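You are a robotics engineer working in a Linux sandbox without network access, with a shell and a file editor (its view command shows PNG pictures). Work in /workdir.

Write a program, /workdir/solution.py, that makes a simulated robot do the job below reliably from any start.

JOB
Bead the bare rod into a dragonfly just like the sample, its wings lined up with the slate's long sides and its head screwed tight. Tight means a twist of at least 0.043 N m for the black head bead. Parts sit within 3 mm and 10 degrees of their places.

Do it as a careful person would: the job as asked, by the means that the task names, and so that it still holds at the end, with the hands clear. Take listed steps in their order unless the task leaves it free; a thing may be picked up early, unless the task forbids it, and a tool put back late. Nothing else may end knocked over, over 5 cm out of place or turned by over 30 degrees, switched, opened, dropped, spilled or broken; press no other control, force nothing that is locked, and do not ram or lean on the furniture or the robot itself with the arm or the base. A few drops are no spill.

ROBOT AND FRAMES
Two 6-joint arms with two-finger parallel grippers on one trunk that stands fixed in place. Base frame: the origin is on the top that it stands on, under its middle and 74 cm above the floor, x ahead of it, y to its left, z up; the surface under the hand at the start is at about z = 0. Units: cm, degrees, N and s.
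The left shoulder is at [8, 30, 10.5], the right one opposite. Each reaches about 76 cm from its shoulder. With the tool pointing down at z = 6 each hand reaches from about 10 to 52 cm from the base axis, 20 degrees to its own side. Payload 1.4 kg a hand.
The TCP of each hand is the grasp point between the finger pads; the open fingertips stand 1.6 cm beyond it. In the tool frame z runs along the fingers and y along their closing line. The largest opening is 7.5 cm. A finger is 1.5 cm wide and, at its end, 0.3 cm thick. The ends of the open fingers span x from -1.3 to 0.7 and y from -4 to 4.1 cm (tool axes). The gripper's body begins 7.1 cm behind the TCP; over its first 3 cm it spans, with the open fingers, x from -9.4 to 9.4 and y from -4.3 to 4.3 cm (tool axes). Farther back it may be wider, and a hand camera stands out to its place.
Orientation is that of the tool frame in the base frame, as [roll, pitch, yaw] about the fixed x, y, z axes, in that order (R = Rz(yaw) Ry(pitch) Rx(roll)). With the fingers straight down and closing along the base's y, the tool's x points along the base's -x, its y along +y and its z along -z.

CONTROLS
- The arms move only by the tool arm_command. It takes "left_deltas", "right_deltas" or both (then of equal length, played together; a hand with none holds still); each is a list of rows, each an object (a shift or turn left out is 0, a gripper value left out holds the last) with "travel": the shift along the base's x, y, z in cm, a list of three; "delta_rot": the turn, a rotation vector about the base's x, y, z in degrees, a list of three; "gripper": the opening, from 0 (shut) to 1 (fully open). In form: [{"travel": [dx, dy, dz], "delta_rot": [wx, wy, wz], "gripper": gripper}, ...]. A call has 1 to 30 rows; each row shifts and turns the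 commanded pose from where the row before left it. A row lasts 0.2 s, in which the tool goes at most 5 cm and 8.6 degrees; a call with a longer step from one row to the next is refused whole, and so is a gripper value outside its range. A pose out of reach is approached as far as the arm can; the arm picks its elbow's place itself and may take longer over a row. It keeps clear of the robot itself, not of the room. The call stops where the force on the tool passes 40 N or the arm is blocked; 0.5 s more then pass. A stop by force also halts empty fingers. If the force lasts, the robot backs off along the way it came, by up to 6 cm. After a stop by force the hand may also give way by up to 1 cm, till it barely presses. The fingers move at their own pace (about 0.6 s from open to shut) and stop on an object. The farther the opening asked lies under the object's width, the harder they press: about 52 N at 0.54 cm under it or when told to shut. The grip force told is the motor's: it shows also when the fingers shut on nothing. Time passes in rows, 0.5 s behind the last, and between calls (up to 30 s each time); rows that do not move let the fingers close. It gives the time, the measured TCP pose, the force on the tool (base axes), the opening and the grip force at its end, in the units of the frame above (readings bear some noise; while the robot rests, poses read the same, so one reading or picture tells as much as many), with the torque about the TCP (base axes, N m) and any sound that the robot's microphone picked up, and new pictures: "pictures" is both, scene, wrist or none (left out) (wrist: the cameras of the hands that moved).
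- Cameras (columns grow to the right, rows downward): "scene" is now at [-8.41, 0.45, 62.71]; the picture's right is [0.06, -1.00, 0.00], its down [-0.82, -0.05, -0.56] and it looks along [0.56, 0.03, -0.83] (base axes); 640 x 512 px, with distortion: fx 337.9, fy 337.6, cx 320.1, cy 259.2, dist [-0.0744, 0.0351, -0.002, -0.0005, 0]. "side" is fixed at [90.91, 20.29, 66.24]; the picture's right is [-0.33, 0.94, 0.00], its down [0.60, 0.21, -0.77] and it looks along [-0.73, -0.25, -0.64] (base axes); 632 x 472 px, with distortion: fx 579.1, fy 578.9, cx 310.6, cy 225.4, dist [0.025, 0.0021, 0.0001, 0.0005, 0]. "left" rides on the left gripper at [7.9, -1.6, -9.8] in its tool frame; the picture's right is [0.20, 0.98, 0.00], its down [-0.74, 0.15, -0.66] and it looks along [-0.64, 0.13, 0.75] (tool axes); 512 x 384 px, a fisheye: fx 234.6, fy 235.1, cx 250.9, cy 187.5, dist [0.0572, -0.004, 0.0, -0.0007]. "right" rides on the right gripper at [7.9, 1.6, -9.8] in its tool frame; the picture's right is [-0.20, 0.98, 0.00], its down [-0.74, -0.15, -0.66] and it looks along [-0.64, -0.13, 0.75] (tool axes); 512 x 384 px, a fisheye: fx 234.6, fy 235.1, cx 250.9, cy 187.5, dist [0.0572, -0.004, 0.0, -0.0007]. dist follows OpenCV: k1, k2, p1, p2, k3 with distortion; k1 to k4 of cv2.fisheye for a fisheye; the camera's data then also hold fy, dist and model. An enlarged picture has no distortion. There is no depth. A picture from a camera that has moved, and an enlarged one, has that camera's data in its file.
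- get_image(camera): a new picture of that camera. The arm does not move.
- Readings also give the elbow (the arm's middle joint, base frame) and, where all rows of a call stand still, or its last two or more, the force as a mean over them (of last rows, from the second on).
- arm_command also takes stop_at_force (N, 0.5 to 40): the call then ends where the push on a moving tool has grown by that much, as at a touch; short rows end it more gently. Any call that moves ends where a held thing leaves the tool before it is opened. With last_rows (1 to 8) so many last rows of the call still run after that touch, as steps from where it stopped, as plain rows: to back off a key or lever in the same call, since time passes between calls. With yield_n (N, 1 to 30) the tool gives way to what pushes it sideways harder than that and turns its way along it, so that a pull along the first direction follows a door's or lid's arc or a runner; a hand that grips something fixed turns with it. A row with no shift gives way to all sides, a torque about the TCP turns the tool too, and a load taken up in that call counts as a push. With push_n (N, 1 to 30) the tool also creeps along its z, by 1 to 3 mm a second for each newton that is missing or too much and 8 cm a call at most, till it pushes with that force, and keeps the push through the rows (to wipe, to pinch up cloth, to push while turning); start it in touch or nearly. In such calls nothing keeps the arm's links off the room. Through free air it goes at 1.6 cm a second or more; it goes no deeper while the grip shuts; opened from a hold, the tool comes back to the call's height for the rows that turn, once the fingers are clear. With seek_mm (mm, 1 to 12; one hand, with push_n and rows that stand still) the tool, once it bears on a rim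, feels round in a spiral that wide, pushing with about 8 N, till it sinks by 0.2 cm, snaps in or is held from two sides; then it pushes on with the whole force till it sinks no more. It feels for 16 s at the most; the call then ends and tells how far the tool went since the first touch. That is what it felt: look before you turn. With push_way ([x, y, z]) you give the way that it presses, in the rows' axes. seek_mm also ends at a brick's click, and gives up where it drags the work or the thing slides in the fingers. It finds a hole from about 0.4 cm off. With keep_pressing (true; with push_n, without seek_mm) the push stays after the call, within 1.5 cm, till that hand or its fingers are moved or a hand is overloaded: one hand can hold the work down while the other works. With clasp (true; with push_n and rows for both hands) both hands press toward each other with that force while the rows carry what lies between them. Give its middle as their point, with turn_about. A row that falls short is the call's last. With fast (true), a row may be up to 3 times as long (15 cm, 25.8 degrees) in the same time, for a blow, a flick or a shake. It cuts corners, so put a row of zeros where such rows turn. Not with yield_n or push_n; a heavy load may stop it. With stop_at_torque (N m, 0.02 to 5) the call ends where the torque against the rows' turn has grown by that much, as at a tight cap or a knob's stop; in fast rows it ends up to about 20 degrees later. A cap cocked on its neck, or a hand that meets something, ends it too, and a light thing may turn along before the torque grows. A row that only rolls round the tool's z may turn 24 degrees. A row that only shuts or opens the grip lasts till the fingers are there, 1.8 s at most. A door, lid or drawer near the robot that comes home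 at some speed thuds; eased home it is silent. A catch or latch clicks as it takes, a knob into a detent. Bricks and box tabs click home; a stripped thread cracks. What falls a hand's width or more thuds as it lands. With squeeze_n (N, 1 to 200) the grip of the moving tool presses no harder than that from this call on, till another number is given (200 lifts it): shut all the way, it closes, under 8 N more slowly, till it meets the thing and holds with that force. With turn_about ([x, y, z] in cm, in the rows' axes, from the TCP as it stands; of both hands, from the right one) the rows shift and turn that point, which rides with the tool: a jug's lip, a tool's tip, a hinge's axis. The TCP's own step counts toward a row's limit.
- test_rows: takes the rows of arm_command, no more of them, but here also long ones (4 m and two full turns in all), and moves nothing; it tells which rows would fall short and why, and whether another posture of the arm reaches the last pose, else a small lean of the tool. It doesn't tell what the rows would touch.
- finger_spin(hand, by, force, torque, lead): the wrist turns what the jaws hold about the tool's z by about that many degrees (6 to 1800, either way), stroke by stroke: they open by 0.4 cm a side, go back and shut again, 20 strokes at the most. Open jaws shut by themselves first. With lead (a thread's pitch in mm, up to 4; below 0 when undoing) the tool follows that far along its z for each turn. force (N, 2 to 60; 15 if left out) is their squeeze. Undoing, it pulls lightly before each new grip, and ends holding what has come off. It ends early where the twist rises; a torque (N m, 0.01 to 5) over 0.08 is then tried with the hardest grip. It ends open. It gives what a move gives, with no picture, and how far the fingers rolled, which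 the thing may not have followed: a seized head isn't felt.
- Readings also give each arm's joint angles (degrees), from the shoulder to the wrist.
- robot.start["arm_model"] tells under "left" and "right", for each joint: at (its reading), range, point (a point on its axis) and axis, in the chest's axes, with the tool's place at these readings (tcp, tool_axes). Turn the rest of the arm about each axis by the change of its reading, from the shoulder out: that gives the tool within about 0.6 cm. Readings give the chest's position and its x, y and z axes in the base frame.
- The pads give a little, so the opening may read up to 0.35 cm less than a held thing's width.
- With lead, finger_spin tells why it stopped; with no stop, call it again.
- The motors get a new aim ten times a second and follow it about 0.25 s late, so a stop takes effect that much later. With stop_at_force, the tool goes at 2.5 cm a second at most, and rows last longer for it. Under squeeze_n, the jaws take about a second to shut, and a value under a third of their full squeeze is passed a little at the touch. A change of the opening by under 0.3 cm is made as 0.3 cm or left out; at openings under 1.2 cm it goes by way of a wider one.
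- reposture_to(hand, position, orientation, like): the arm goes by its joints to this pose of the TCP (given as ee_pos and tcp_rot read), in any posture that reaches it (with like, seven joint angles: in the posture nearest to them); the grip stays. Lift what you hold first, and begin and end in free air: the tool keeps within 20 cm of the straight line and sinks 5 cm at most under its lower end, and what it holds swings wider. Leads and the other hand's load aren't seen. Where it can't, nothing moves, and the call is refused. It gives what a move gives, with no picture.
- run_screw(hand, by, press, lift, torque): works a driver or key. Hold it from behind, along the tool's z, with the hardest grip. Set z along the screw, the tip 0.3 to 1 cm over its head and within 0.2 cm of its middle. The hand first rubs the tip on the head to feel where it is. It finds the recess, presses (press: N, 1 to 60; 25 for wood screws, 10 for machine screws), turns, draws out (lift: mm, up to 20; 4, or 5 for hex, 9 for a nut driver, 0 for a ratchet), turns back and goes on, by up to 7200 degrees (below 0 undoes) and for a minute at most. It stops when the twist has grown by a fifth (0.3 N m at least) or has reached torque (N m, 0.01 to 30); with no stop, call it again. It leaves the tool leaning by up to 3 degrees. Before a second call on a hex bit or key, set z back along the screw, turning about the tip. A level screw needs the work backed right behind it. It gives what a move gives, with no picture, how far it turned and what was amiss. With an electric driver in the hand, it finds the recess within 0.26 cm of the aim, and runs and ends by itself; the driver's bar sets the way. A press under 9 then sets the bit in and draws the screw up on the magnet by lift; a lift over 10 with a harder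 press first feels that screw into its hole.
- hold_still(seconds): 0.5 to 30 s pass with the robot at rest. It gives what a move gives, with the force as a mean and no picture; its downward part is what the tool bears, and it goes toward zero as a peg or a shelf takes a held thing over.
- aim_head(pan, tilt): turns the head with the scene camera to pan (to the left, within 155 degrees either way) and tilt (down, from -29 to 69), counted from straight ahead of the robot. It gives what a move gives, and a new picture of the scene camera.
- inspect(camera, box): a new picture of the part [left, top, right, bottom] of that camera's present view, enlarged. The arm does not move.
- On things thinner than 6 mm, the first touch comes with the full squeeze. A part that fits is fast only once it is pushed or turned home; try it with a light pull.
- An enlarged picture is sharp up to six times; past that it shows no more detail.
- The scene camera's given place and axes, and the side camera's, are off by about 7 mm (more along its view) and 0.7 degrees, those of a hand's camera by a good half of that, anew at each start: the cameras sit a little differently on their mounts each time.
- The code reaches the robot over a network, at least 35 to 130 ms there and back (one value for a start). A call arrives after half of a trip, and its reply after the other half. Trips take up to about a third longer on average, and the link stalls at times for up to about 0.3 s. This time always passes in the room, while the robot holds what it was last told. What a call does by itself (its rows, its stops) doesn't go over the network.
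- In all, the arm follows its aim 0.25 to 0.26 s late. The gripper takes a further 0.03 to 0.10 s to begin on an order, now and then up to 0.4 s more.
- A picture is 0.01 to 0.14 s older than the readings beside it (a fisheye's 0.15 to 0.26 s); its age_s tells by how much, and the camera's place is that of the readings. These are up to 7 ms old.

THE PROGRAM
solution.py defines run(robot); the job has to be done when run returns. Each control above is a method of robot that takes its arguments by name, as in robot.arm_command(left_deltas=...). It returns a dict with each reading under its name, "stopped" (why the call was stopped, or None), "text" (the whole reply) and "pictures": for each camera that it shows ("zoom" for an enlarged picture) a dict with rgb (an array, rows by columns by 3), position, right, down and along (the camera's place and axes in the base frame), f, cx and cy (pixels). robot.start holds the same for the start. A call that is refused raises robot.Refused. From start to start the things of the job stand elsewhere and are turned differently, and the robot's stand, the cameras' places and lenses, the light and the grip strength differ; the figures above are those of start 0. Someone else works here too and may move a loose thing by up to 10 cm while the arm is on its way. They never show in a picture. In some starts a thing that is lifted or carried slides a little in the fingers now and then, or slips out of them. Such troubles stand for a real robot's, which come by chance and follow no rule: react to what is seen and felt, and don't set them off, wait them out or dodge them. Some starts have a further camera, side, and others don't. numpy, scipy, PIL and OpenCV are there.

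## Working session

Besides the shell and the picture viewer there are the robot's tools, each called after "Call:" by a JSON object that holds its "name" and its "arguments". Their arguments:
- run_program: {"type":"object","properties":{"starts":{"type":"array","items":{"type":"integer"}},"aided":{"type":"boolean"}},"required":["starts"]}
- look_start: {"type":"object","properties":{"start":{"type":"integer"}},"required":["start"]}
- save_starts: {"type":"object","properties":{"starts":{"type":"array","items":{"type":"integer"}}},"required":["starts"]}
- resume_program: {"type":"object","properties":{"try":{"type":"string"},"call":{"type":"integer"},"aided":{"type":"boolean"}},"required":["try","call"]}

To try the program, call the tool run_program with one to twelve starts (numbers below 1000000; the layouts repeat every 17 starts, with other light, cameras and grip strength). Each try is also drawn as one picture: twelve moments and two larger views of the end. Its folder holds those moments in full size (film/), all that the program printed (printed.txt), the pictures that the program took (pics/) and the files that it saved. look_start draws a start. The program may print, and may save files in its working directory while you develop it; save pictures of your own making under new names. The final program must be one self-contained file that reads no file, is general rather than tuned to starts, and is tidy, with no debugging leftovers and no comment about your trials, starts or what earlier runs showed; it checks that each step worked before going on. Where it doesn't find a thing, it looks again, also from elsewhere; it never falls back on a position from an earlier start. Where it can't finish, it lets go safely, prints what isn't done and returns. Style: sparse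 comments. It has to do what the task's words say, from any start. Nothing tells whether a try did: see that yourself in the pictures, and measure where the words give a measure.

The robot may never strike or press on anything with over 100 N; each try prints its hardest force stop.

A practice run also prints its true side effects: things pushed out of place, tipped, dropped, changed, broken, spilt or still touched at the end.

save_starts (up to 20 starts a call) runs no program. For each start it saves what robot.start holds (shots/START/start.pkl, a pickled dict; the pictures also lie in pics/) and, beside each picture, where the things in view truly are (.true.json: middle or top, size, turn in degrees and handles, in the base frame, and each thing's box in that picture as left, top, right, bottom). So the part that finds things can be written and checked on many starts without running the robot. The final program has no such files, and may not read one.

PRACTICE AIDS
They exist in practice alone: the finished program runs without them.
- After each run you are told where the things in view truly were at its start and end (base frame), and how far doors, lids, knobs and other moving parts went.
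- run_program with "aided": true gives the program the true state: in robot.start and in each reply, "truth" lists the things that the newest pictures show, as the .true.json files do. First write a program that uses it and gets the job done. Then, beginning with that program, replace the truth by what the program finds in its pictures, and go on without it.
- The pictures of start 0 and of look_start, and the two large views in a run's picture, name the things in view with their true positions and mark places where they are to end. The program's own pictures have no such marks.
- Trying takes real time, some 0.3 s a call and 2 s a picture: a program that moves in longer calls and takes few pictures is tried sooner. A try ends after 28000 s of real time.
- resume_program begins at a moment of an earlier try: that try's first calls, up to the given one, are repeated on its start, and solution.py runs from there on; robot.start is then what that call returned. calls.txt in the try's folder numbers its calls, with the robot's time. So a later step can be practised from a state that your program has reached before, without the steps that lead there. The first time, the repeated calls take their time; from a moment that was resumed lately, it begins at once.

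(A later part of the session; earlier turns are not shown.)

```bash
cd /workdir; cat src/g_grasp.py src/h_thread.py
```

```text
# ---------------------------------------------------------------- picking parts up and setting them down

GRIP_POINT = np.array([0.25, 0, 1.28])
TILTS = (-32, -22, -10, 0, 12, 22, 28, 35, 40, 44, 47, 50)
SQUEEZE = 12


@dataclass
class Grasp:
    cost: float
    arm: Arm
    part: Part
    pose: Pose
    opening: float
    hover: np.ndarray


def aimed(place, azimuth, tilt, point=GRIP_POINT):
    """The tool's pose that has its point at that place."""
    R = attitude(azimuth, tilt)
    return Pose(place - R @ point, R)


def hover_over(arm, pose):
    outward = np.interp(arm.distance_of(pose.p), [22, 40], [1.5, -1.5])
    return pose.shifted(3.5 * Z + outward * heading(arm.bearing_of(pose.p)))


def lowest_point(part):
    return min(part.pose.out(solid.points)[:, 2].min() for solid in (part.shape, *part.shape.blades))


def lowest_finger(pose, opening):
    balls = finger_balls(opening)
    return np.min(pose.out(balls[:, :3])[:, 2] - balls[:, 3])


def way_up(shape, R):
    """A part's axes in the tool's frame; a plain bead may as well count as upside down."""
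    if shape is HEAD or shape.blades or R[:, 2] @ attitude(0, 10)[2] > 0:
        return R
    return R * [1, -1, -1]


def handling_cost(arm, shape, R, slate, grace=0):
    """How awkward a part is that has these axes in the tool's frame. Under 6 it can be threaded as it is."""
    x, y, z = up = way_up(shape, R)[:, 2]
    tilt, askew = np.degrees(np.arctan2(-x, -z)), np.degrees(np.arcsin(min(1, abs(y))))
    least = np.interp(arm.distance_of(slate.p), [40, 49, 58], [27, 37, 49])  # what the wrist needs over the rod
    if askew < 10 + grace and least - grace < tilt < 58 + grace:
        swing = abs(wrap(bearing(slate.R[:, 0]) - arm.bearing_of(slate.p), 180)) if shape.blades else 0
        return ((tilt - max(38, least + 5)) / 13) ** 2 + min(2.5, (swing / 35) ** 2)
    return 7 + min(angle(up, attitude(0, t)[2]) for t in (-30, -10, 10, 30, 48)) / 8


def plan_grasps(bench, arm, part, attitudes, count):
    shape, axis, plans = part.shape, part.pose.R[:, 2], []
    bottom = part.pose.out(shape.points)[:, 2].min()
    for R in attitudes:
        askew, slope = abs(angle(R[:, 1], axis) - 90), abs(angle(R[:, 1], Z) - 90)
        askew = min(askew, 90 - askew if shape.height > shape.radius else 90)
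        if askew > slope + 21 or (shape.blades and abs(R[:, 1] @ part.pose.R[:, 0]) > 0.2):
            continue
        cost = slope / 4 + askew / 5 + (wrap(bearing(-R[:, 0] + R[:, 2]) - arm.bearing_of(part.pose.p)) / 50) ** 2
        cost += handling_cost(arm, shape, R.T @ part.pose.R, bench.stand) + 6 * max(0, R[2, 0] + 0.4)
        cost += (arm.bearing_of(part.pose.p) / 60) ** 2
        for spare, extra in ((1.7, 0), (0.8, 1.5)) if slope < 5 else ((1.0, 0),):
            pose, opening = Pose(part.pose.p - R @ GRIP_POINT, R), 2 * shape.radius + spare
            rise = bottom + (0.28 if slope < 5 else 0.05) - lowest_finger(pose, opening)
            plans.append((cost + extra, pose.shifted(Z * max(0, rise)), opening))
    if not plans:
        return []
    costs, poses, openings = map(np.array, zip(*plans))
    q, ok = arm.solve([*poses, *(hover_over(arm, pose) for pose in poses)])
    q, floors, things, grasps = q.reshape(2, -1, 6), bench.floors(), bench.things(part, count), []
    for opening in set(openings[ok.reshape(2, -1).all(0)]):
        chosen = np.flatnonzero(ok.reshape(2, -1).all(0) & (openings == opening))
        middles, radii = body(arm, q[:, chosen].reshape(-1, 6), opening)
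        to_floor, to_things = ((distance_to(some, middles) - radii).reshape(2, len(chosen), -1).min(0) for some in (floors, things))
        lever = norm(middles[0] - poses[chosen[0]].out(CORNER), axis=1)
        spare = np.minimum(to_things / np.interp(lever, [1, 20], [0.25, 1.3]),
                           np.where((lever < 4) & (to_floor > -0.05), 9, to_floor / 0.7)).min(1)
        total = costs[chosen] + 4 * np.maximum(0, 2 - spare) ** 2 + 0.1 * np.maximum(0, 8 - arm.slack(q[0, chosen])) ** 2
        grasps += [Grasp(cost, arm, part, poses[k], opening, q[1, k]) for cost, k, s in zip(total, chosen, spare) if s > -0.3]
    return grasps


def choose_grasp(bench, part, whim=0.0, count=None):
    """The easiest grasp; one with the jaws aslant only where no level one reaches."""
    line = bearing(part.pose.R[:, 0 if part.shape.blades else 2])
    grasps = []
    for arm in bench.arms:
        ways = [way for way in line + np.arange(0, 360, 10) if abs(wrap(way - arm.bearing_of(part.pose.p))) < 110]
        grasps += plan_grasps(bench, arm, part, [attitude(way, tilt) for way in ways for tilt in TILTS], count)
    for arm in bench.arms:
        if 60 < arm.distance_of(part.pose.p) < 78 and all(grasp.cost > 9 for grasp in grasps):
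            rolled = [attitude(arm.bearing_of(part.pose.p) + swing, tilt, side * roll) for swing in range(-30, 31, 10)
                      for tilt in range(47, 70, 3) for roll in range(10, 61, 10) for side in (1, -1)]
            grasps += plan_grasps(bench, arm, part, rolled, count)
    return min(grasps, key=lambda grasp: grasp.cost + whim * bench.rng.normal(), default=None)


def examine(arm, part):
    """The part's pose as the hovering hand sees it."""
    shape = part.shape
    view = arm.look(part.pose.p, 3)
    pose, score = locate(view, shape, part.pose, 3, 1.2, 5)
    if score > 0.15:
        close = arm.look(pose.p)
        if shape.blades:
            pose, score = locate(close, shape, Pose(pose.p, part.pose.R), 0.5, 1, 5)
            pose, _ = wing_direction(view, shape, pose, np.arange(-40, 41.))
        else:
            fits = {rival: identify(close, rival, Pose(pose.p, part.pose.R), 0.5, 0.7, 5) for rival in rivals(shape)}
            pose, score = fits[shape]
            score *= score > max(fit[1] for fit in fits.values()) - 0.1
    if score < 0.3:
        raise Setback(f'the {full_name(shape)} is not where it was')
    return pose


def close_in(arm, shape, thing, wanted):
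    """Brings the jaws round a thing, to the tool pose wanted about its middle. Gives its pose as last seen."""
    def look():
        view = arm.look(thing.p)
        seen, score = locate(view, shape, thing, 0.8, 0.3, 3, arm.cover(arm.tool.into(thing.p), view.pose.p))
        place = seen.p if score > 0.25 else thing.p
        return Pose(place, thing.R), arm.tool.out(CORNER) - wanted.out(CORNER) - place

    height = np.interp(arm.distance_of(thing.p), [55, 65], [0.9, 1.5])  # a stretched arm is less steady
    for attempt in range(8):
        goal = arm.raised(wanted.shifted(thing.p), height)
        if norm(goal.p - arm.tool.p) > 1.3:
            arm.glide(goal.shifted(0.3 * Z))
        arm.settle(goal, 0.22 * height, height - 0.55, 2)
        thing, miss = look()
        if norm(miss - miss[2] * arm.rise()) < 0.27 + 0.03 * attempt:
            arm.sink_to(wanted.shifted(thing.p).out(CORNER)[2])
            thing, miss = look()
            if norm((miss @ arm.tool.R) * [1, 0.5, 1]) < 0.36 + 0.04 * attempt:
                return thing
            arm.sink(-height)
    raise Setback(f'the fingers could not be brought round the {full_name(shape)}')


def pick(bench, grasp):
    """Takes the part. False where a close look shows it lying otherwise than thought."""
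    arm, part, shape = grasp.arm, grasp.part, grasp.part.shape
    bench.travel(arm, grasp.hover, grasp.opening)
    thing = examine(arm, part)
    if not (shape is HEAD or shape.blades) and thing.R[:, 2] @ part.pose.R[:, 2] < 0:
        thing = Pose(thing.p, thing.R * [1, -1, -1])
    if max(angle(thing.R.T, part.pose.R.T)[[0, 2] if shape.blades else [2]]) > 20:
        part.pose = at_rest(Pose(part.pose.p, thing.R))
        if not shape.blades:
            part.pose = part.pose.shifted(Z * (floor_under(bench.board, part.pose.p) - lowest_point(part)))
        return False
    if part.surveyed and not shape.blades and shape is not HEAD and max(angle(part.pose.R[:, 2], Z), angle(thing.R[:, 2], Z)) < 9:
        local = arm.tool.inverse() @ thing
        arm.learn(thing, part.pose)
        thing = arm.tool @ local
    thing, wanted = at_rest(thing), grasp.pose.shifted(-part.pose.p)
    if shape.blades:
        wanted = wanted.turned(turn(Z * wrap(bearing(thing.R[:, 0]) - bearing(part.pose.R[:, 0]))), 0 * Z)
    thing = close_in(arm, shape, thing, wanted)
    held = arm.tool.inverse() @ thing
    arm.grip(0, SQUEEZE)
    bench.parts.remove(part)
    arm.load = Part(shape, Pose(held.p * [1, 0, 1], way_up(shape, held.R)))
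    above = hover_over(arm, arm.tool)
    arm.glide(arm.raised(arm.tool, 1.5) if arm.distance_of(thing.p) > 58 else arm.tool.shifted(1.5 * Z), 0.7)
    arm.glide(above)
    look_at_load(arm)
    return True


def look_at_load(arm):
    """Checks that the part is still held, and whether it has slid or turned."""
    shape = arm.load.shape
    if arm.width < 0.6:
        arm.load = None
        raise Setback(f'the {full_name(shape)} is not in the fingers')
    guess = arm.tool @ arm.load.pose
    view = arm.look(guess.p, 4.5 if shape.blades else 6)
    seen, score = locate(view, shape.whole, guess, 0.8, 0.2, 4 if shape.blades else 6, arm.cover(arm.load.pose.p, view.pose.p))
    if score > 0.25:
        R = seen.R if shape.blades or angle(seen.R[:, 2], guess.R[:, 2]) > 12 else guess.R
        arm.load.pose = arm.tool.inverse() @ Pose(seen.p, R)


def free_spots(bench, arm, shape):
    spots = np.dstack(np.meshgrid(np.arange(14, 60, 2.), np.arange(-30, 31, 2.), 0)).reshape(-1, 3)
    spots[:, 2] = floor_under(bench.board, spots)
    room = np.minimum(distance_to(bench.things(), spots + Z),
                      np.abs(outside(*past_edges(bench.board, spots).T)))
    wanted = 7 if shape.blades else 4.5
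    cost = 3 * np.maximum(0, wanted - room) + np.abs(arm.distance_of(spots) - 33) / 5 + np.abs(spots[:, 1]) / 15
    return spots[np.argsort(cost + bench.rng.random(len(cost)))[:8]]


def set_down(bench, arm):
    """Puts the load on a free spot near by, as upright as the hand can turn it."""
    load, plans = arm.load, []
    for rank, spot in enumerate(free_spots(bench, arm, load.shape)):
        for swing in range(-90, 91, 30):
            for tilt in TILTS:
                R = attitude(arm.bearing_of(spot) + swing, tilt)
                pose = Pose(spot - R @ load.pose.p, R)
                low = min(lowest_point(Part(load.shape, pose @ load.pose)), lowest_finger(pose, arm.width))
                cost = angle(R @ load.pose.R[:, 2], Z) / 4 + (swing / 50) ** 2 + rank / 5
                plans.append((cost, pose.shifted(Z * (spot[2] - low))))
    costs, poses = zip(*plans)
    q, ok = arm.solve([*poses, *(pose.shifted(3 * Z) for pose in poses)])
    ok &= (clearance(arm, q, 4, bench.things(), load) > 1.5) & (clearance(arm, q, 4, bench.floors()) > -0.01)
    costs = np.where(ok.reshape(2, -1).all(0), costs, np.inf)
    best = costs.argmin()
    if not np.isfinite(costs[best]):
        raise Setback(f'there is no free spot for the {full_name(load.shape)}')
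    bench.travel(arm, q[len(poses) + best])
    look_at_load(arm)
    arm.glide(poses[best].shifted(0.7 * Z), 0.8)
    touch_down(arm, 2.5)
    arm.sink(-0.1)
    pose = poses[best] @ load.pose
    if angle(pose.R[:, 2], Z) < 35:
        pose = pose.turned(turn_between(pose.R[:, 2], Z), pose.p)
    bench.parts.append(Part(load.shape, at_rest(pose), surveyed=False))
    let_go(arm)


def touch_down(arm, depth):
    """Lowers the hand by the shoulder, in small steps, until something bears it."""
    top, boost = arm.tool.p[2], 0
    while top - arm.tool.p[2] < depth and boost < 0.5:
        before = arm.tool.p[2]
        arm.sink(0.4, boost)
        boost += 0.3 * (before - arm.tool.p[2] < 0.15)
    return boost > 0.5


def let_go(arm):
    arm.load = None
    arm.grip(arm.width + 1.6, SQUEEZE)
    arm.glide(arm.tool.shifted(3.5 * Z))
# ---------------------------------------------------------------- threading


def watch(bench, arm, way=None):
    """Brings the arm's camera level with the rod's tip, looking about that way."""
    tip = bench.stand.p + Z * ROD_LENGTH
    way = arm.bearing_of(tip) + 14 * arm.side if way is None else way
    poses = [Pose(tip - distance * heading(azimuth) + 2.5 * Z, attitude(azimuth, tilt))
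             for azimuth in way + arm.side * np.array([0, -10, 10, -20, 20, -30, -45])
             for tilt in (45, 52, 37, 60, 70) for distance in (14, 12, 17)]
    q, ok = arm.solve(poses)
    room = np.where(ok, clearance(arm, q, FULL_OPENING, bench.floors() + bench.things()), -9)
    if room.max() < 1.5:
        raise Setback(f'the {arm.name} hand has no place to watch the rod from')
    best = np.minimum(room, 3).argmax()
    if norm(arm.tool.p - poses[best].p) > 2 or not arm.watching:
        bench.travel(arm, q[best], FULL_OPENING)
        arm.watching = True


def free_rod(bench):
    return rod_shape(np.clip(ROD_LENGTH - sum(shape.height for shape in bench.order[:bench.done]), THREAD_LENGTH, 3.5))


def find_tip(bench, arm):
    """Where little of the rod is bare, the top bead leads to it."""
    rod, tip = free_rod(bench), bench.tip(arm)
    shape, guess, depth_spread = rod, Pose(tip, np.eye(3)), 0.3
    if rod.height < 3:
        beads = [part for part in bench.stack(arm)[:bench.done] if not part.shape.blades]
        bead = max(beads[-2:], key=lambda part: part.shape.radius)
        shape, guess, depth_spread = bead.shape, bead.pose, 0.7
    seen, score = locate(arm.look(tip - Z, 3), shape, guess, 3, depth_spread, 4)
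    if score > 0.45 and shape is rod:
        ray = unit(arm.lens.pose.into(seen.p))
        arm.learn(seen, guess.shifted(-arm.rod_offset), depth_weight=0)
        camera = arm.tool @ arm.mount
        seen.p = camera.out(ray * norm(guess.p - camera.p))
    if score > 0.3:
        arm.rod_offset += seen.p - guess.p
    return score > 0.3


def mouth_of(load):
    return load.pose.out([0, 0, -load.shape.height / 2])


def over_rod(bench, arm, yaw, gap):
    """The tool's pose that holds the load upright, turned to yaw, that far over the tip."""
    return Pose(bench.tip(arm) + Z * (gap + arm.load.shape.height / 2), turn(Z * yaw)) @ arm.load.pose.inverse()


def choose_yaw(bench, arm):
    """How to turn the load over the rod, and the posture for it; None where the arm can't."""
    shape, yaws = arm.load.shape, np.arange(0, 360, 2.)
    poses = [over_rod(bench, arm, yaw, gap) for gap in (0.8, 3) for yaw in yaws]
    q, ok = arm.chain.solve(poses, tolerance=0.9)
    (low, high), ok = q.reshape(2, -1, 6), ok[:len(yaws)]
    swings = wrap(np.array([bearing(pose.R[:, 2]) for pose in poses[:len(yaws)]]) - arm.bearing_of(bench.stand.p))
    costs = np.abs(swings - 12 * (1 if shape is HEAD else arm.side)) / 10
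    if shape.blades:
        costs += np.abs(wrap(yaws - bearing(bench.stand.R[:, 0]), 180))
    room = clearance(arm, high, 4, bench.things())
    best = (costs + 20 * np.maximum(0, 2 - room) + 3 * np.maximum(0, 2 - arm.slack(low)) + 1000 * ~ok).argmin()
    if not ok[best] or room[best] < 0.8:
        return None
    return yaws[best], arm.nearest(poses[len(yaws) + best], mouth_of(arm.load))


def look_at_tip(bench, seer, shape):
    return seer.look(bench.tip(seer) + 0.5 * Z, 4 if shape.blades else 5 if seer.load else 6)


def see_load(arm, seer, view, shift=0):
    """The arm's load in the seer's view, or None."""
    shape, guess = arm.load.shape, (arm.tool @ arm.load.pose).shifted(seer.rod_offset - arm.rod_offset + shift)
    spreads = (0.5, 0.15, 3) if seer is arm else (1.4, 1.2, (3, 8, 3)) if shape.blades else (1.4, 0.15, 5)
    seen, score = locate(view, shape.whole, guess, *spreads, arm.cover(arm.load.pose.p, view.pose.p))
    return Part(shape, seen) if score > 0.22 else None


def measure_gap(bench, arm):
    """From the rod's tip to the mouth of the load, as both hands' cameras see it; None where they don't."""
    rod, load, axes, offsets = free_rod(bench), arm.load, [], []
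    for seer in (arm, bench.other(arm)):
        view = look_at_tip(bench, seer, load.shape)
        tip, score = locate(view, rod, Pose(bench.tip(seer), np.eye(3)), min(1, rod.height / 1.5), 0.3, 4)
        if score < 0.25:
            return None
        shift = (tip.p - bench.tip(seer)) * (seer is not arm)
        seen = see_load(arm, seer, view, shift) or seer is arm and Part(load.shape, arm.tool @ load.pose)
        if not seen:
            return None
        seer.rod_offset += shift
        sight = tip.p - view.pose.p
        across = unit(np.cross(sight, Z))
        for axis in [across] if seer is arm else [across, unit(np.cross(across, sight))]:
            axes.append(axis)
            offsets.append(axis @ unit(mouth_of(seen) - view.pose.p) * norm(sight))
    gap = np.linalg.solve(axes, offsets)
    note_lean(arm, seen.pose, tip.R[:, 2] if rod.height > 1.5 else Z, sight)
    arm.rod_offset += arm.tool.out(mouth_of(load)) - gap - bench.tip(arm)
    return gap


def note_lean(arm, seen, upright, sight):
    """Where the load is seen to have turned about the jaws' line, its pose in the hand follows."""
    believed, sight = (arm.tool @ arm.load.pose).R[:, 2], unit(sight)
    share = sight @ arm.tool.R[:, 1]
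    lean = sight @ (turn_of(turn_between(upright, seen.R[:, 2])) - turn_of(turn_between(Z, believed)))
    if abs(lean) > 5 and abs(share) > 0.5:
        arm.load.pose = arm.load.pose.turned(turn(Y * 0.7 * lean / share), arm.load.pose.p)


def slide_on(bench, arm, gap):
    """Lowers the load over the tip, and tells whether the other hand sees it well down."""
    watcher = bench.other(arm)
    depth, enough = (0.3, -0.05) if arm.load.shape is HEAD else (0.8, 0.45)
    for boost in (0, 0.2):
        arm.sink(gap + depth, boost)
        seen = see_load(arm, watcher, look_at_tip(bench, watcher, arm.load.shape))
        gap = (mouth_of(seen) - bench.tip(watcher) if seen else arm.tool.out(mouth_of(arm.load)) - bench.tip(arm))[2]
        if gap < -enough:
            return True
    arm.sink(gap - 1)
    return False


def thread(bench, arm, yaw, posture):
    """Sets the load on the rod's tip."""
    watcher = bench.other(arm)
    way = bearing(arm.chain.pose(posture).R[:, 2]) + (72 if arm.load.shape.blades else 58) * arm.side
    if clearance(arm, posture, arm.width, [], arm.load, (watcher, watcher.q))[0] < 3:
        watch(bench, watcher, way)
    bench.travel(arm, posture)
    watch(bench, watcher, way)
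    if np.abs(arm.q - posture).max() > 5:
        bench.travel(arm, posture, make_way=False)
    gap, blind = None, 0
    for attempt in range(14):
        if gap is None:
            look_at_load(arm)
            blind += 1
            if blind > 5 or not find_tip(bench, watcher):
                break
            find_tip(bench, arm)
            arm.glide(over_rod(bench, arm, yaw, 1.2))
        gap = measure_gap(bench, arm)
        if gap is None:
            yaw += 3 * blind * (-1) ** blind
            continue
        mouth = mouth_of(arm.load)
        slant = arm.rise(mouth)
        if norm((gap - slant * (gap[2] + 0.15))[:2]) > 0.12 + 0.008 * attempt or gap[2] > 1:
            arm.settle(arm.raised(over_rod(bench, arm, yaw, -0.15), 0.75, mouth), 0.09, 0.25, 4, mouth)
        elif slide_on(bench, arm, gap[2]):
            return
        else:
            gap = None
    raise Setback(f'the {full_name(arm.load.shape)} could not be lined up with the rod')


def shows_threaded(bench, arm):
    part = bench.stack(arm)[bench.done]
    view = arm.look(part.pose.p, 4 if part.shape.blades else 5)
    if part.shape.blades:
        part.pose, _ = wing_direction(view, part.shape, part.pose)
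    seen, score = locate(view, part.shape.whole, part.pose, 1.2, 0.5, 3)
    return score > (0.25 if part.shape.blades else 0.4) and abs(seen.p[2] - part.pose.p[2] - 0.4 * (part.shape is HEAD)) < 0.6


def is_threaded(bench, arm):
    """Whether the next part is seen in its place on the rod, by that hand or else by the other."""
    for seer in (arm, bench.other(arm)):
        if not seer.watching:
            watch(bench, seer)
        if shows_threaded(bench, seer):
            return True
    return False
```

```bash
cd /workdir; grep -v " sink " runs/028_start49/log.txt | cut -c1-210 | head -50
```

```text
10#19 survey [37.43  6.17  1.  ]z[0. 0. 1.]x0 [37.31  5.15  2.8 ]z[0. 0. 1.]x0 [] pink[18.1 20.5  2.8]t0s1.4 orange[42.3 14.4  1.6]t0s1.2 red[22.  -2.   1.6]t0s1.2 yellow[54.   3.8  1.6]t0s1.2 blue[41.3 19.5  1
23#22 find_tip  L -> True [0.02 0.02 0.04]
32#27 find_tip  R -> True [0.   0.01 0.04]
32#28 get_acquainted  -> None [('publgrblgrorgopitewhgohe', np.float32(0.61)), ('publgrblgoororororgowhhe', np.float32(0.01)), ('blwhwhpublgrblgrorgopihe', np.float32(0.0))][array([-0.34,  0.33,  0.77,  1.  ,  
32#28 choose_grasp  purple[46.02  8.55  1.63]z[0. 0. 1.]x0s1.08 0.00 -> G(0.3 l purple az-24 t40 sl0 w3.0) 
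41#31 examine L purple[46.02  8.55  1.63]z[0. 0. 1.]x0s1.08 -> [45.44  9.11  1.63]z[0.05 0.02 1.  ]x0 TRUE purple [45.9, 8.8, 1.8] y-9.0 t0
46#35 close_in L purple [46.    8.64  1.6 ]z[-0. -0.  1.]x0 [-0.58  0.25  1.14]z[ 0.59 -0.26 -0.77]x156 -> [46.2   8.49  1.43]z[-0. -0.  1.]x0 corner [45.84  8.67  0.92] miss [-0.04 -0.03 -0.15] err [ 0.1 -0.  
54#39 look_at_load L -> None purple[0.06 0.07 1.47]z[-0.64 -0.   -0.77]x150s1.00 w1.2
59#42 look_at_load L -> None purple[0.07 0.03 1.48]z[-0.64 -0.   -0.77]x150s1.00 w1.2
59#43 find_tip  R -> True [-0.13  0.03 -0.68]
59#44 find_tip  L -> True [0.08 0.17 0.06]
62#47 measure_gap  L -> None ax[-0.01  0.01] TRUE slate [37.5, 5.5, 9.5] y0.0 t0 | purple [36.9, 5.6, 20.9] y-10.0 t1
62#48 look_at_load L -> None purple[0.05 0.1  1.47]z[-0.64 -0.   -0.77]x150s1.00 w1.2
62#49 find_tip  R -> True [-0.14 -0.03 -0.84]
62#50 find_tip  L -> True [0.05 0.12 0.01]
65#53 measure_gap  L -> None ax[-0.    0.01] TRUE slate [37.5, 5.5, 9.5] y0.0 t0 | purple [36.9, 5.5, 20.6] y-13.0 t1
65#54 look_at_load L -> None purple[0.07 0.02 1.48]z[-0.64 -0.   -0.77]x150s1.00 w1.2
65#55 find_tip  R -> True [-0.1  -0.01 -0.61]
65#56 find_tip  L -> True [ 0.03  0.1  -0.02]
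68#59 measure_gap  L -> None ax[ 0.01 -0.01] TRUE slate [37.5, 5.5, 9.5] y0.0 t0 | purple [37.1, 5.8, 20.0] y-6.0 t1
68#60 look_at_load L -> None purple[-0.01  0.17  1.54]z[-0.64 -0.   -0.77]x150s1.00 w1.2
68#61 find_tip  R -> True [-0.08 -0.   -0.51]
68#62 find_tip  L -> True [-0.03 -0.03 -0.05]
71#65 measure_gap  L -> None ax[-0.  0.] TRUE slate [37.5, 5.5, 9.5] y0.0 t0 | purple [36.6, 5.5, 20.5] y-16.0 t0
71#66 look_at_load L -> None purple[0.02 0.05 1.57]z[-0.64 -0.   -0.77]x150s1.00 w1.2
71#67 find_tip  R -> True [-0.04  0.02 -0.24]
71#68 find_tip  L -> True [ 0.08  0.17 -0.01]
74#71 measure_gap  L -> None ax[ 0.01 -0.01] TRUE slate [37.5, 5.5, 9.5] y0.0 t0 | purple [37.0, 6.0, 20.0] y-3.0 t1
74#72 look_at_load L -> None purple[0.03 0.03 1.56]z[-0.64 -0.   -0.77]x150s1.00 w1.2
74#72 add_part  0.00 !! the purple bead could not be lined up with the rod
79#74 look_at_load L -> None purple[0.03 0.01 1.55]z[-0.64 -0.   -0.77]x150s1.00 w1.2
87#79 touch_down L 2.50 -> True 
92#82 set_down  L -> None 
102#97 survey [37.43  6.18  1.  ]z[0. 0. 1.]x0 [37.3   5.16  2.8 ]z[0. 0. 1.]x0 ['pu', 'bl', 'gr', 'bl', 'gr', 'or', 'go', 'pi', 'te', 'wh', 'go', 'he'] pink[18.1 20.5  2.8]t0s1.4 orange[42.3 14.4  1.6]t0s1.2 y
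114#99 shows_threaded  L -> False TRUE slate [37.5, 5.5, 9.5] y0.0 t0 | purple [33.6, 14.5, 1.8] y-42.0 t0 | pink [18.8, 21.3, 1.2] y-179.0 t0 | white [20.5, 16.0, 3.5] y0.0 t0
123#102 shows_threaded  R -> False TRUE slate [37.5, 5.5, 9.5] y0.0 t0 | purple [33.6, 14.5, 1.8] y-42.0 t0 | pink [18.8, 21.3, 1.2] y-179.0 t0 | white [20.5, 16.0, 3.5] y0.0 t0
123#102 choose_grasp  purple[33.56 14.25  1.68]z[0. 0. 1.]x0s1.13 0.50 -> G(0.5 l purple az-49 t35 sl0 w3.0) 
128#105 examine L purple[33.56 14.25  1.68]z[0. 0. 1.]x0s1.13 -> [33.49 14.22  1.47]z[0.05 0.01 1.  ]x0 TRUE purple [33.6, 14.5, 1.8] y-42.0 t0
139#111 close_in L purple [33.52 14.26  1.52]z[-0. -0.  1.]x-0 [-0.35  0.4   1.19]z[ 0.37 -0.43 -0.82]x131 -> [33.7  14.01  1.29]z[-0. -0.  1.]x-0 corner [33.3  14.28  0.7 ] miss [-0.1  -0.12 -0.3 ] err [-0.1  
145#115 look_at_load L -> None purple[-0.03  0.04  1.36]z[-0.57 -0.   -0.82]x126s1.00 w1.24
149#117 look_at_load L -> None purple[-0.02  0.03  1.35]z[-0.57 -0.   -0.82]x126s1.00 w1.24
149#118 find_tip  R -> True [-0.04 -0.05 -0.39]
149#119 find_tip  L -> True [ 0.01 -0.04  0.03]
152#122 measure_gap  L -> None ax[ 0. -0.] TRUE slate [37.5, 5.5, 9.5] y0.0 t0 | purple [37.0, 5.9, 20.6] y-18.0 t1
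152#123 look_at_load L -> None purple[-0.01  0.03  1.34]z[-0.57 -0.   -0.82]x126s1.00 w1.24
152#124 find_tip  R -> True [-0.26 -0.16 -1.69]
152#125 find_tip  L -> True [-0.02 -0.03 -0.03]
155#128 measure_gap  L -> None ax[ 0.   -0.01] TRUE slate [37.5, 5.5, 9.5] y0.0 t0 | purple [36.9, 5.5, 20.2] y-22.0 t1
155#129 look_at_load L -> None purple[-0.01  0.02  1.33]z[-0.57 -0.   -0.82]x126s1.00 w1.24
155#130 find_tip  R -> True [-0.29 -0.17 -1.81]
```

```bash
cd /workdir; cat src/b_vision.py
```

```text
# ---------------------------------------------------------------- the things, and how to see them


@dataclass(eq=False)
class Shape:
    """A convex solid about its middle. Its colour is a hue with a spread, 'dark', 'pale', 'beaded' or 'cool'."""
    name: str
    points: np.ndarray
    colour: object
    blades: tuple = ()

    def __post_init__(self):
        self.radius, self.height = self.points[:, 0].max(), np.ptp(self.points[:, 2])
        self.whole = self  # of wings, the shape whose silhouette takes in the blades as well as the hub


def lathe(profile):
    radii, heights = np.array(profile).T
    rings = np.exp(2j * np.pi * np.arange(48) / 48) * radii[:, None]
    return np.c_[rings.real.ravel(), rings.imag.ravel(), np.repeat(heights, 48)]


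def block(size):
    return (np.array(list(np.ndindex(2, 2, 2))) - 0.5) * size


def barrel(name, diameter, height, colour):
    r, h = diameter / 2, height / 2
    half = [(0.975 * r, 0.45 * h), (0.91 * r, 0.81 * h), (0.84 * r, 0.94 * h), (0.72 * r, h)]
    return Shape(name, lathe([(r, 0)] + half + [(a, -b) for a, b in half]), colour)


def wing_pair(name, colour, blade_colour, spans, tops, bottoms):
    blade = np.array([(x, y, z) for edge in (tops, bottoms) for x, z in zip(spans, edge) for y in (-0.08, 0.08)])
    hub = barrel(name, 1.5, 1.2, colour)
    hub.blades = tuple(Shape('blade', blade * [side, 1, 1], colour) for side in (1, -1))
    hub.whole = Shape(name, hub.points, blade_colour, hub.blades)
    return hub


def rod_shape(length):
    """The rod's free length, below its tip."""
    return Shape('rod', lathe([(0.2, -length), (0.2, -0.18), (0.07, 0)]), (43, 11))


SHAPES = {s.name: s for s in (
    barrel('purple', 1.3, 1.6, (284, 29)), barrel('blue', 1.5, 1.4, (227, 17)), barrel('green', 1.5, 1.4, (115, 26)),
    barrel('orange', 1.7, 1.4, (23, 9)), barrel('gold', 1.8, 1.0, (44, 9)), barrel('teal', 2.2, 1.6, (171, 24)),
    barrel('red', 1.5, 1.4, (2, 9)), barrel('yellow', 1.5, 1.4, (44, 9)),
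    wing_pair('pink', (341, 19), (339, 18), (0.75, 1.8, 2.6, 3.4, 4.1, 4.75, 5.2, 5.35),
              (0.12, 0.27, 0.34, 0.31, 0.15, -0.16, -0.6, -0.9), (-0.17, -0.85, -1.3, -1.58, -1.68, -1.6, -1.38, -1.15)),
    wing_pair('white', 'pale', 'beaded', (0.75, 1.75, 2.65, 3.6, 4.5, 5.3, 5.9, 6.35, 6.55),
              (0.13, 0.66, 1.08, 1.39, 1.57, 1.58, 1.44, 1.2, 1), (-0.17, -0.32, -0.42, -0.42, -0.31, -0.07, 0.22, 0.55, 0.8)),
    Shape('head', lathe([(0.62, -1), (0.96, -0.78), (1.08, -0.3), (1.1, 0.05), (1.06, 0.4), (0.86, 0.83), (0.3, 1.02)]),
          'dark'))}
HEAD = SHAPES['head']
BELT_DOTS, BELT_RADIUS, BELT_HEIGHT = 22, 1.11, 0.05
BOARD_SIZE, SLATE_SIZE = np.array([62, 29, 1.0]), np.array([11, 8, 1.25])
SLATE_TOP, ROD_LENGTH, THREAD_LENGTH = 2.8, 15.2, 0.6
FELT = Shape('felt', block([60.4, 27.4, 0]), 'cool')
SLATE = Shape('slate', block(SLATE_SIZE) - Z * SLATE_SIZE / 2, 'cool')
BOARD = Shape('board', block(BOARD_SIZE) - Z * BOARD_SIZE / 2, None)
PIN, POST = barrel('pin', 0.4, 0.6, None), barrel('post', 1.5, 1.8, None)


def axes_along(axis):
    return turn_between(Z, axis + 1e-9 * X)


class View:
    """A picture with its camera: pose.R holds the right, down and forward axes."""

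    def __init__(self, picture, pose=None):
        self.rgb = np.asarray(picture['rgb'], np.float32) / 255
        self.pose = pose or camera_pose(picture)
        self.f = np.array([picture['f'], picture.get('fy', picture['f'])])
        self.centre = np.array([picture['cx'], picture['cy']], float)
        self.model, self.dist = picture.get('model'), picture.get('dist')
        self.size = np.array(self.rgb.shape[1::-1])
        smooth = cv2.GaussianBlur(self.rgb, (0, 0), 0.9)
        self.hsv = cv2.cvtColor(smooth, cv2.COLOR_RGB2HSV)
        self.lab = cv2.cvtColor(smooth, cv2.COLOR_RGB2Lab) * np.float32([0.7, 1, 1])
        self.likenesses = {}

    def pixels(self, points):
        local = self.pose.into(points)
        flat, k = local[..., :2] / np.maximum(local[..., 2:], 1e-3), self.dist
        r = norm(flat, axis=-1, keepdims=True) + 1e-9
        if self.model == 'fisheye':
            a = np.arctan(r)
            flat = flat / r * a * np.polyval([*k[::-1], 1], a * a)
        elif self.model:
            flat = flat * np.polyval([k[4], k[1], k[0], 1], np.minimum(r * r, 2))
        return flat * self.f + self.centre

    def on_level(self, pixels, z):
        """Where the rays through pixels of an enlarged picture reach the height z."""
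        flat = (np.asarray(pixels) - self.centre) / self.f
        rays = flat @ self.pose.R.T[:2] + self.pose.R[:, 2]
        return self.pose.p + rays * (z - self.pose.p[2]) / rays[..., 2:]

    def around(self, point, reach):
        """The part of an enlarged picture within reach of a point."""
        half = reach * self.scale_at(point)
        low = np.clip(self.pixels(point) - half, 0, self.size - 8).astype(int)
        cx, cy = self.centre - low
        rgb = self.rgb[low[1]:low[1] + int(2 * half), low[0]:low[0] + int(2 * half)]
        return View({'rgb': rgb * 255, 'f': self.f[0], 'cx': cx, 'cy': cy}, self.pose)

    def scale_at(self, point):
        return self.f[0] / self.pose.into(point)[2]

    def likeness(self, shape):
        """How well each pixel fits the shape's colour, from 0 to 1."""
        if shape.colour not in self.likenesses:
            hue, saturation, value = self.hsv.transpose(2, 0, 1)
            if shape.colour == 'dark':
                fit = np.clip(1.4 - value / 0.45, 0, 1) * np.clip(1.5 - saturation * value / 0.12, 0, 1)
            elif shape.colour == 'pale':
                fit = np.clip(1.2 - saturation / 0.4, 0, 1) * np.clip(value / 0.15 - 1, 0, 1)
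            elif shape.colour == 'beaded':
                disc, shade = cv2.getStructuringElement(cv2.MORPH_ELLIPSE, (11, 11)), np.log(value + 0.1)
                grain = cv2.morphologyEx(shade, cv2.MORPH_CLOSE, disc) - cv2.morphologyEx(shade, cv2.MORPH_OPEN, disc)
                fit = np.clip(cv2.morphologyEx(grain, cv2.MORPH_CLOSE, disc) / 0.3, 0, 1) * np.clip(2 - saturation / 0.2, 0, 1)
            elif shape.colour == 'cool':
                fit = cv2.blur(np.log((self.rgb[..., 2] + 0.05) / (self.rgb[..., 0] + 0.05)), (3, 3))
            else:
                fit = saturation * np.exp(-0.5 * np.square((wrap(hue - shape.colour[0]) / shape.colour[1]) ** 2))
                fit *= np.clip(saturation * value / 0.03 - 0.4, 0, 1)
            self.likenesses[shape.colour] = fit.astype(np.float32)
        return self.likenesses[shape.colour]


def camera_pose(picture):
    axes = np.array([picture[k] for k in ('right', 'down', 'along')]).T
    return Pose(np.array(picture['position'], float), turn(turn_of(axes)))


def sample(image, pixels):
    pixels = np.asarray(pixels, np.float32)
    return cv2.remap(image, pixels[..., 0], pixels[..., 1], cv2.INTER_LINEAR, borderMode=cv2.BORDER_REPLICATE)


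def rim(view, solid, pose, count):
    """Points on a convex solid's silhouette, with their outward normals in the picture."""
    points = pose.out(solid.points)
    pixels = view.pixels(points)
    hull = cv2.convexHull(pixels.astype(np.float32), returnPoints=False)[:, 0]
    hull = np.r_[hull, hull[0]]
    sides = np.diff(pixels[hull], axis=0)
    lengths = norm(sides, axis=1)
    if solid.name == 'rod':
        low = solid.points[hull, 2] < -0.3
        lengths = lengths * np.where(low[1:] & low[:-1], 0, np.where(low[1:] | low[:-1], 1, 1 + 1.5 * solid.height))
    ends = np.r_[0, np.cumsum(lengths + 1e-9)]
    where = np.interp((np.arange(count) + 0.5) / count * ends[-1], ends, np.arange(len(hull)))
    i, share = where.astype(int), where[:, None] % 1
    return points[hull[i]] * (1 - share) + points[hull[i + 1]] * share, unit(sides[i, ::-1] * [1, -1])


def outline(view, shape, pose, hidden=None, count=72):
    """The part of the shape's silhouette that is in sight."""
    rims = [rim(view, solid, pose, count) for solid in (shape, *shape.blades * (shape.whole is shape))]
    spots, normals = map(np.vstack, zip(*rims))
    pixels = view.pixels(spots)
    seen = np.all((pixels > 2) & (pixels < view.size - 3), axis=1)
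    if len(rims) > 1:
        beyond = pixels @ normals.T - np.sum(pixels * normals, 1)
        seen &= beyond.reshape(len(spots), len(rims), count).max(2).min(1) > -0.5
    if hidden:
        seen &= ~hidden(spots - pose.p)
    return (spots[seen], normals[seen]) if seen.sum() > 12 else (spots, normals)


def strength(gradient):
    return gradient / (gradient + 1.5)


def search(view, shape, guess, reach, hidden=None, depths=(1,), pitches=(0,), count=2):
    """The best few places for the shape within reach of the guess, across the line of sight."""
    shrink = min(1, 22 / view.scale_at(guess.p) * (2 if shape.name == 'rod' else 1))
    lab, colour = (cv2.resize(a, None, fx=shrink, fy=shrink, interpolation=cv2.INTER_AREA)
                   for a in (view.lab, view.likeness(shape)))
    lab = cv2.GaussianBlur(lab, (0, 0), 0.7)
    gx, gy = cv2.Sobel(lab, -1, 1, 0) / 8, cv2.Sobel(lab, -1, 0, 1) / 8
    slopes = [norm(gx * float(np.cos(a)) + gy * float(np.sin(a)), axis=2) for a in np.arange(8) * np.pi / 8]
    edges = [strength(np.maximum(slopes[k] - slopes[k - 4], 0)) for k in range(8)]
    half = int(reach * view.scale_at(guess.p) * shrink) + 2
    grid = np.dstack(np.meshgrid(*[np.arange(-half, half + 1, dtype=np.float32)] * 2))

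    def window(image, pixel):
        shift = np.float32([[1, 0, pixel[0] - half], [0, 1, pixel[1] - half]])
        return cv2.warpAffine(image, shift, grid.shape[:2], flags=cv2.INTER_LINEAR | cv2.WARP_INVERSE_MAP)

    poses = [Pose(view.pose.p + (guess.p - view.pose.p) * depth, guess.R @ turn(Y * pitch))
             for depth in depths for pitch in pitches]
    scores = []
    for pose in poses:
        spots, normals = outline(view, shape, pose, hidden, 48)
        pixels = (view.pixels(spots) + 0.5) * shrink - 0.5
        total = sum(window(edges[round(bearing(n) / 22.5) % 8], p) + window(colour, p - 2 * n)
                    - 0.7 * window(colour, p + 2 * n) for p, n in zip(pixels, normals))
        scores.append(total / len(spots) - 0.12 * (norm(grid, axis=2) / half) ** 2)
    scores, found = np.array(scores), []
    for _ in range(count):
        k, row, column = np.unravel_index(scores.argmax(), scores.shape)
        offset = grid[row, column]
        found.append(poses[k].shifted(view.pose.R[:, :2] @ offset / shrink / view.scale_at(poses[k].p)))
        scores[:, norm(grid - offset, axis=2) < 5] = -9
    return found


def find_edges(view, shape, pixels, normals, span):
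    """For each silhouette pixel: how far out the likeliest edge lies, and how clear it is."""
    steps = np.arange(-span - 3, span + 3.1, 0.5)
    line = pixels[:, None] + normals[:, None] * steps[:, None]
    side = normals[:, None, ::-1] * [1.5, -1.5]
    lab, colour = (sum(sample(a, line + k * side) for k in (-1, 0, 1)) / 3 for a in (view.lab, view.likeness(shape)))
    slope = norm(lab[:, 7:-5] - lab[:, 5:-7], axis=2)
    fall = colour[:, :-12] - colour[:, 12:]
    gate = np.clip(0.6 + 2 * fall, 0.1, 1) if shape.colour in ('dark', 'pale', 'beaded') else np.clip(0.12 + 3 * fall, 0.02, 1)
    steps = steps[6:-6]
    best = (np.sqrt(slope) * gate * np.exp(-0.4 * (steps / span) ** 2)).argmax(1)
    rows = np.arange(len(best))
    return steps[best], strength(slope[rows, best]) * gate[rows, best] * (np.abs(steps[best]) < span)


def refine(view, shape, start, prior, depth_spread, lean_spread, hidden=None, slack=0.06):
    """Fits the silhouette to the picture's edges. Gives the pose and the share of it that they confirm."""
    sight = unit(prior.p - view.pose.p)
    pull = np.zeros((4, 6))
    pull[0, :3], pull[1:, 3:] = sight / depth_spread, (prior.R / np.radians(lean_spread)).T
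    pose, rough = start, max(2.0, round(slack * view.scale_at(start.p)))
    for span in (1.5 * rough, rough, rough, 3, 2.5, 2.5):
        spots, normals = outline(view, shape, pose, hidden)
        pixels = view.pixels(spots)
        gaps, clarity = find_edges(view, shape, pixels, normals, span)
        by_shift = np.stack([np.sum((view.pixels(spots + 0.01 * e) - pixels) * normals, 1) for e in (X, Y, Z)], 1) * 100
        J = np.hstack([by_shift, np.cross(spots - pose.p, by_shift)])
        astray = pull @ np.r_[prior.p - pose.p, np.radians(turn_of(prior.R @ pose.R.T))]
        step = np.zeros(6)
        for width in (span, span / 2, span / 3):
            weight = 0.6 * np.sqrt(clarity) / (1 + ((gaps - J @ step) / width) ** 2)
            step = np.linalg.lstsq(np.vstack([J * weight[:, None], pull]), np.r_[gaps * weight, astray], rcond=None)[0]
        pose = Pose(pose.p + step[:3], turn(np.degrees(step[3:])) @ pose.R)
    return pose, np.mean(clarity * np.exp(-((gaps - J @ step) / 1.6) ** 2))


def tint(view, shape, pose, hidden=None):
    """The mean colour likeness inside the silhouette."""
    spots, normals = outline(view, shape, pose, hidden)
    inward = normals[:, None] * np.array([[0.2], [0.4], [0.6]]) * min(shape.radius, 0.6) * view.scale_at(pose.p)
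    return float(sample(view.likeness(shape), view.pixels(spots)[:, None] - inward).mean())


def on_belt(angles, heights=0):
    ring = BELT_RADIUS * np.exp(1j * np.radians(angles))
    return np.stack(np.broadcast_arrays(ring.real, ring.imag, BELT_HEIGHT + heights), -1)


def fit_belt(view, start, prior, depth_spread, lean_spread):
    """The head's pose from its belt of gold dots, with a dot on its x axis, and the number of dots that fit."""
    pitch, pose, sight = 360 / BELT_DOTS, start, unit(start.p - view.pose.p)
    for _ in range(2):
        angles = bearing(pose.into(view.pose.p)) + np.arange(-68, 68.1, 0.5)
        heights = np.arange(-0.45, 0.45, 0.01)
        pixels = view.pixels(pose.out(on_belt(angles, heights[:, None])))
        strip = sample(view.lab[..., 2], pixels)
        peaks = cv2.GaussianBlur(strip, (0, 0), 6, sigmaY=8) - cv2.GaussianBlur(strip, (0, 0), 16, sigmaY=8)
        tops = (peaks == cv2.dilate(peaks, np.ones((181, 41)))) & (peaks > max(0.5, 0.25 * peaks.max()))
        tops[:, :18] = tops[:, -18:] = False
        rows, columns = np.nonzero(tops)
        if len(rows) < 4:
            return start, 0
        beat = np.exp(2j * np.pi * angles[columns] / pitch - ((angles[columns] - angles.mean()) / 30) ** 2)
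        phase = np.angle(beat.sum()) / 2 / np.pi * pitch
        dots = on_belt(np.round((angles[columns] - phase) / pitch) * pitch)
        base, scale = pose @ Pose(0 * Z, turn(Z * phase)), view.scale_at(pose.p)

        def moved(x):
            return Pose(base.p + x[:3], turn(x[3:]) @ base.R)

        def misfit(x):
            trial = moved(x)
            return np.r_[(view.pixels(trial.out(dots)) - pixels[rows, columns]).ravel() / scale / 0.012,
                         np.cross(trial.p - start.p, sight) / 0.04, (trial.p - prior.p) @ sight / depth_spread,
                         np.cross(trial.R[:, 2], prior.R[:, 2]) / np.radians(lean_spread)]

        fit = least_squares(misfit, np.zeros(6), loss='cauchy', f_scale=2, x_scale=[1, 1, 1, 50, 50, 50])
        pose, count = moved(fit.x), int(np.sum(norm(fit.fun[:2 * len(dots)].reshape(-1, 2), axis=1) < 3))
    return (pose, count) if count >= 4 else (start, 0)


def locate(view, shape, guess, reach, depth_spread, lean_spread, hidden=None):
    """The shape's pose near the guess, and a score from 0 to 1."""
    span = depth_spread / norm(guess.p - view.pose.p)
    depths = 1 + 0.05 * np.arange(-round(span / 0.035), round(span / 0.035) + 1) if shape.name != 'rod' else (1,)
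    pitches = np.linspace(-1.5, 1.5, 7) * np.max(lean_spread) if shape.blades and shape.whole is shape else (0,)
    fits = []
    for start in search(view, shape, guess, reach, hidden, depths, pitches):
        pose, score = refine(view, shape, start, guess, depth_spread, lean_spread, hidden)
        score *= min(1, tint(view, shape, pose, hidden) / 0.3)
        if shape is HEAD and view.scale_at(pose.p) > 40:
            pose, dots = fit_belt(view, pose, guess, depth_spread, lean_spread)
            score += 0.04 * dots
        fits.append((pose, score))
    return max(fits, key=lambda fit: fit[1])


def hole_contrast(view, shape, pose):
    """How much darker the middle of the end that faces the camera is than the ring around it."""
    eye = unit(pose.into(view.pose.p))
    end = np.sign(eye[2]) * shape.height / 2
    inner, outer = (sample(view.hsv[..., 2], view.pixels(pose.out(lathe([(r, end)])))[None]) for r in (0.1, 0.45))
    return (1 - np.median(inner) / (np.median(outer) + 0.01)) * min(1, abs(eye[2]) / 0.35)


def orient_head(view, pose):
    """The belt gives the head's axis, and the hole its lower end. Gives the pose and how clear the belt is."""
    near, eye, scale = view.around(pose.p, 1.8), unit(view.pose.p - pose.p), view.scale_at(pose.p)
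    disc = cv2.getStructuringElement(cv2.MORPH_ELLIPSE, (int(0.5 * scale) | 1,) * 2)
    dots = cv2.GaussianBlur(cv2.morphologyEx(near.lab[..., 2], cv2.MORPH_TOPHAT, disc), (0, 0), 0.09 * scale)
    axes = np.array([np.sin(a) * heading(b) + np.cos(a) * Z for a in np.radians(np.arange(12, 91, 3)) for b in range(0, 360, 4)])
    axes, angles = axes @ axes_along(eye).T, np.radians(np.arange(-60, 61, 4))[:, None]
    fronts = unit(eye - axes * (axes @ eye)[:, None])
    arcs = pose.p + BELT_RADIUS * (fronts[:, None] * np.cos(angles) + np.cross(axes, fronts)[:, None] * np.sin(angles))
    scores = np.sqrt(sample(dots, near.pixels(arcs)) + 1e-3).mean(1) ** 2
    axis = axes[scores.argmax()]
    if axis @ eye < 0.3:
        axis = axis * np.sign(axis @ pose.R[:, 2] + 1e-9)
    elif pit_contrast(near, Pose(pose.p + axis, axes_along(axis))) > 0.45:
        axis = -axis
    return Pose(pose.p, axes_along(axis)), min(1, scores.max() / 6)


def pit_contrast(view, face):
    """How much darker the darkest spot near the middle of a face is than all around it."""
    middles = np.dstack(np.meshgrid(*[np.linspace(-0.3, 0.3, 11)] * 2, 0)).reshape(-1, 1, 3)
    inner, outer = (sample(view.hsv[..., 2], view.pixels(face.out(middles + lathe([(r, 0)])))) for r in (0.08, 0.36))
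    return np.max(1 - (inner.mean(1) + 0.01) / (np.percentile(outer, 15, axis=1) + 0.01))


def agreement(view, shape, pose):
    """How well edges and colours bear the silhouette out just where it is."""
    spots, normals = outline(view, shape, pose, count=48)
    pixels, step = view.pixels(spots)[None], max(1, view.scale_at(pose.p) / 25)

    def change(image, way):
        return sample(image, pixels + step * way)[0] - sample(image, pixels - step * way)[0]

    slope = norm(change(view.lab, normals), axis=1) - norm(change(view.lab, normals[:, ::-1] * [1, -1]), axis=1)
    return np.mean(strength(np.maximum(slope, 0) / 2) - change(view.likeness(shape), 2 * normals))


def wing_direction(view, shape, hub, yaws=np.arange(-90, 90, 1.5)):
    """The hub's pose, turned about its axis until the blades fit, and how well they do."""
    poses = [hub @ Pose(0 * Z, turn(Z * yaw)) for yaw in yaws]
    scores = [np.mean([agreement(view, blade, pose) for blade in shape.blades]) for pose in poses]
    return poses[np.argmax(scores)], max(scores) - np.median(scores)


def rivals(shape):
    return [other for other in SHAPES.values() if other.colour == shape.colour]


def identify(view, shape, expected, reach, depth_spread, lean_spread):
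    """The pose of a loose bead that may stand, lean or lie, and its score."""
    if shape is HEAD:
        pose = search(view, shape, expected, reach, count=1)[0]
        for _ in range(2):
            pose, belt = orient_head(view, pose)
            pose, score = refine(view, shape, pose, Pose(expected.p, pose.R), depth_spread, 0.5)
        if view.scale_at(pose.p) > 40:
            pose, _ = fit_belt(view, pose, pose, depth_spread, 4)
        return pose, (score + 0.4 * belt) * min(1, tint(view, shape, pose) / 0.3)
    axes = [Z] + [heading(a) for a in range(0, 180, 30)] + [unit(heading(a) + 1.3 * Z) for a in range(0, 360, 90)]
    fits = []
    for guess in [expected] + [Pose(expected.p, axes_along(axis)) for axis in axes if angle(axis, expected.R[:, 2]) > 10]:
        start = search(view, shape, guess, reach, count=1)[0]
        pose, score = refine(view, shape, start, guess, depth_spread, lean_spread if guess is expected else 10)
        score = (score + 0.4 * hole_contrast(view, shape, pose)) * min(1, tint(view, shape, pose) / 0.3)
        fits.append((pose, score + (0.12 if guess is expected else -0.08 * (0.3 < abs(pose.R[2, 2]) < 0.97))))
    return max(fits, key=lambda fit: fit[1])


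def at_rest(pose):
    """The pose with its axis set exactly upright or level, where it nearly is."""
    axis = pose.R[:, 2]
    for exact in (Z, -Z, unit(axis * [1, 1, 0])):
        if angle(axis, exact) < 18:
            return pose.turned(turn_between(axis, exact), pose.p)
    return pose
```

```bash
cd /workdir; cat show.py fits.py; rm -f v/m.png; python show.py 28_49:43-47,49-53
```

```text
import sys,glob,dbg,numpy as np
from PIL import Image
ims=[]
for arg in sys.argv[1:]:
    run,calls=arg.split(':');n,s=run.split('_');d=f'/workdir/runs/{int(n):03d}_start{s}'
    for c in calls.split(','):
        a,_,b=c.partition('-')
        for k in range(int(a),int(b or a)+1): ims+=[np.array(Image.open(f)) for f in sorted(glob.glob(f'{d}/dbg/{k:04d}_*'))]
ims=ims[:20];dbg.tile(ims,4 if len(ims)<13 else 5,360 if len(ims)<13 else 310)
from lib import *
import dbg,pickle,glob,functools
def rd(run):
    n,s=run.split('_');return f'/workdir/runs/{int(n):03d}_start{s}'
@functools.cache
def picmap(run):
    m={};k=0
    for l in open(rd(run)+'/calls.txt'):
        w=l.split()
        if w and w[0].isdigit() and w[3] in('inspect','aim_head','get_image'):k+=1;m[int(w[0])]=k
    return m
def view_of(run,call,pose=None):
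    j,f,c,p,R,t=pickle.load(open(f'{rd(run)}/dbg/raw{call}.pkl','rb'))
    v=View(dict(rgb=cv2.imdecode(j,1)[...,::-1],f=f[0],fy=f[1],cx=c[0],cy=c[1]),pose or Pose(p,R));v.truth=t;return v
class F: pass
def fits(run):
    f=open(rd(run)+'/fits.pkl','rb')
    while True:
        try:r=pickle.load(f)
        except EOFError:return
        x=F();x.fn,x.call,cam,n,h,g,x.args,x.hid,p,x.score,x.caller=r[:11]
        x.shape=rod_shape(h) if n=='rod' else SHAPES[n[:-1]].whole if n[-1]=='*' else SHAPES.get(n,SLATE);x.cam,x.guess,x.pose=Pose(*cam),Pose(*g),Pose(*p);x.run=run
        x.view=lambda x=x:view_of(run,x.call,x.cam)
        x.hidden=None
        if x.hid:
            a=F();a.tool=x.tool=Pose(*x.hid[:2]);a.width=x.width=x.hid[2];x.hidden=Arm.cover(a,*x.hid[3:])
        yield x
```

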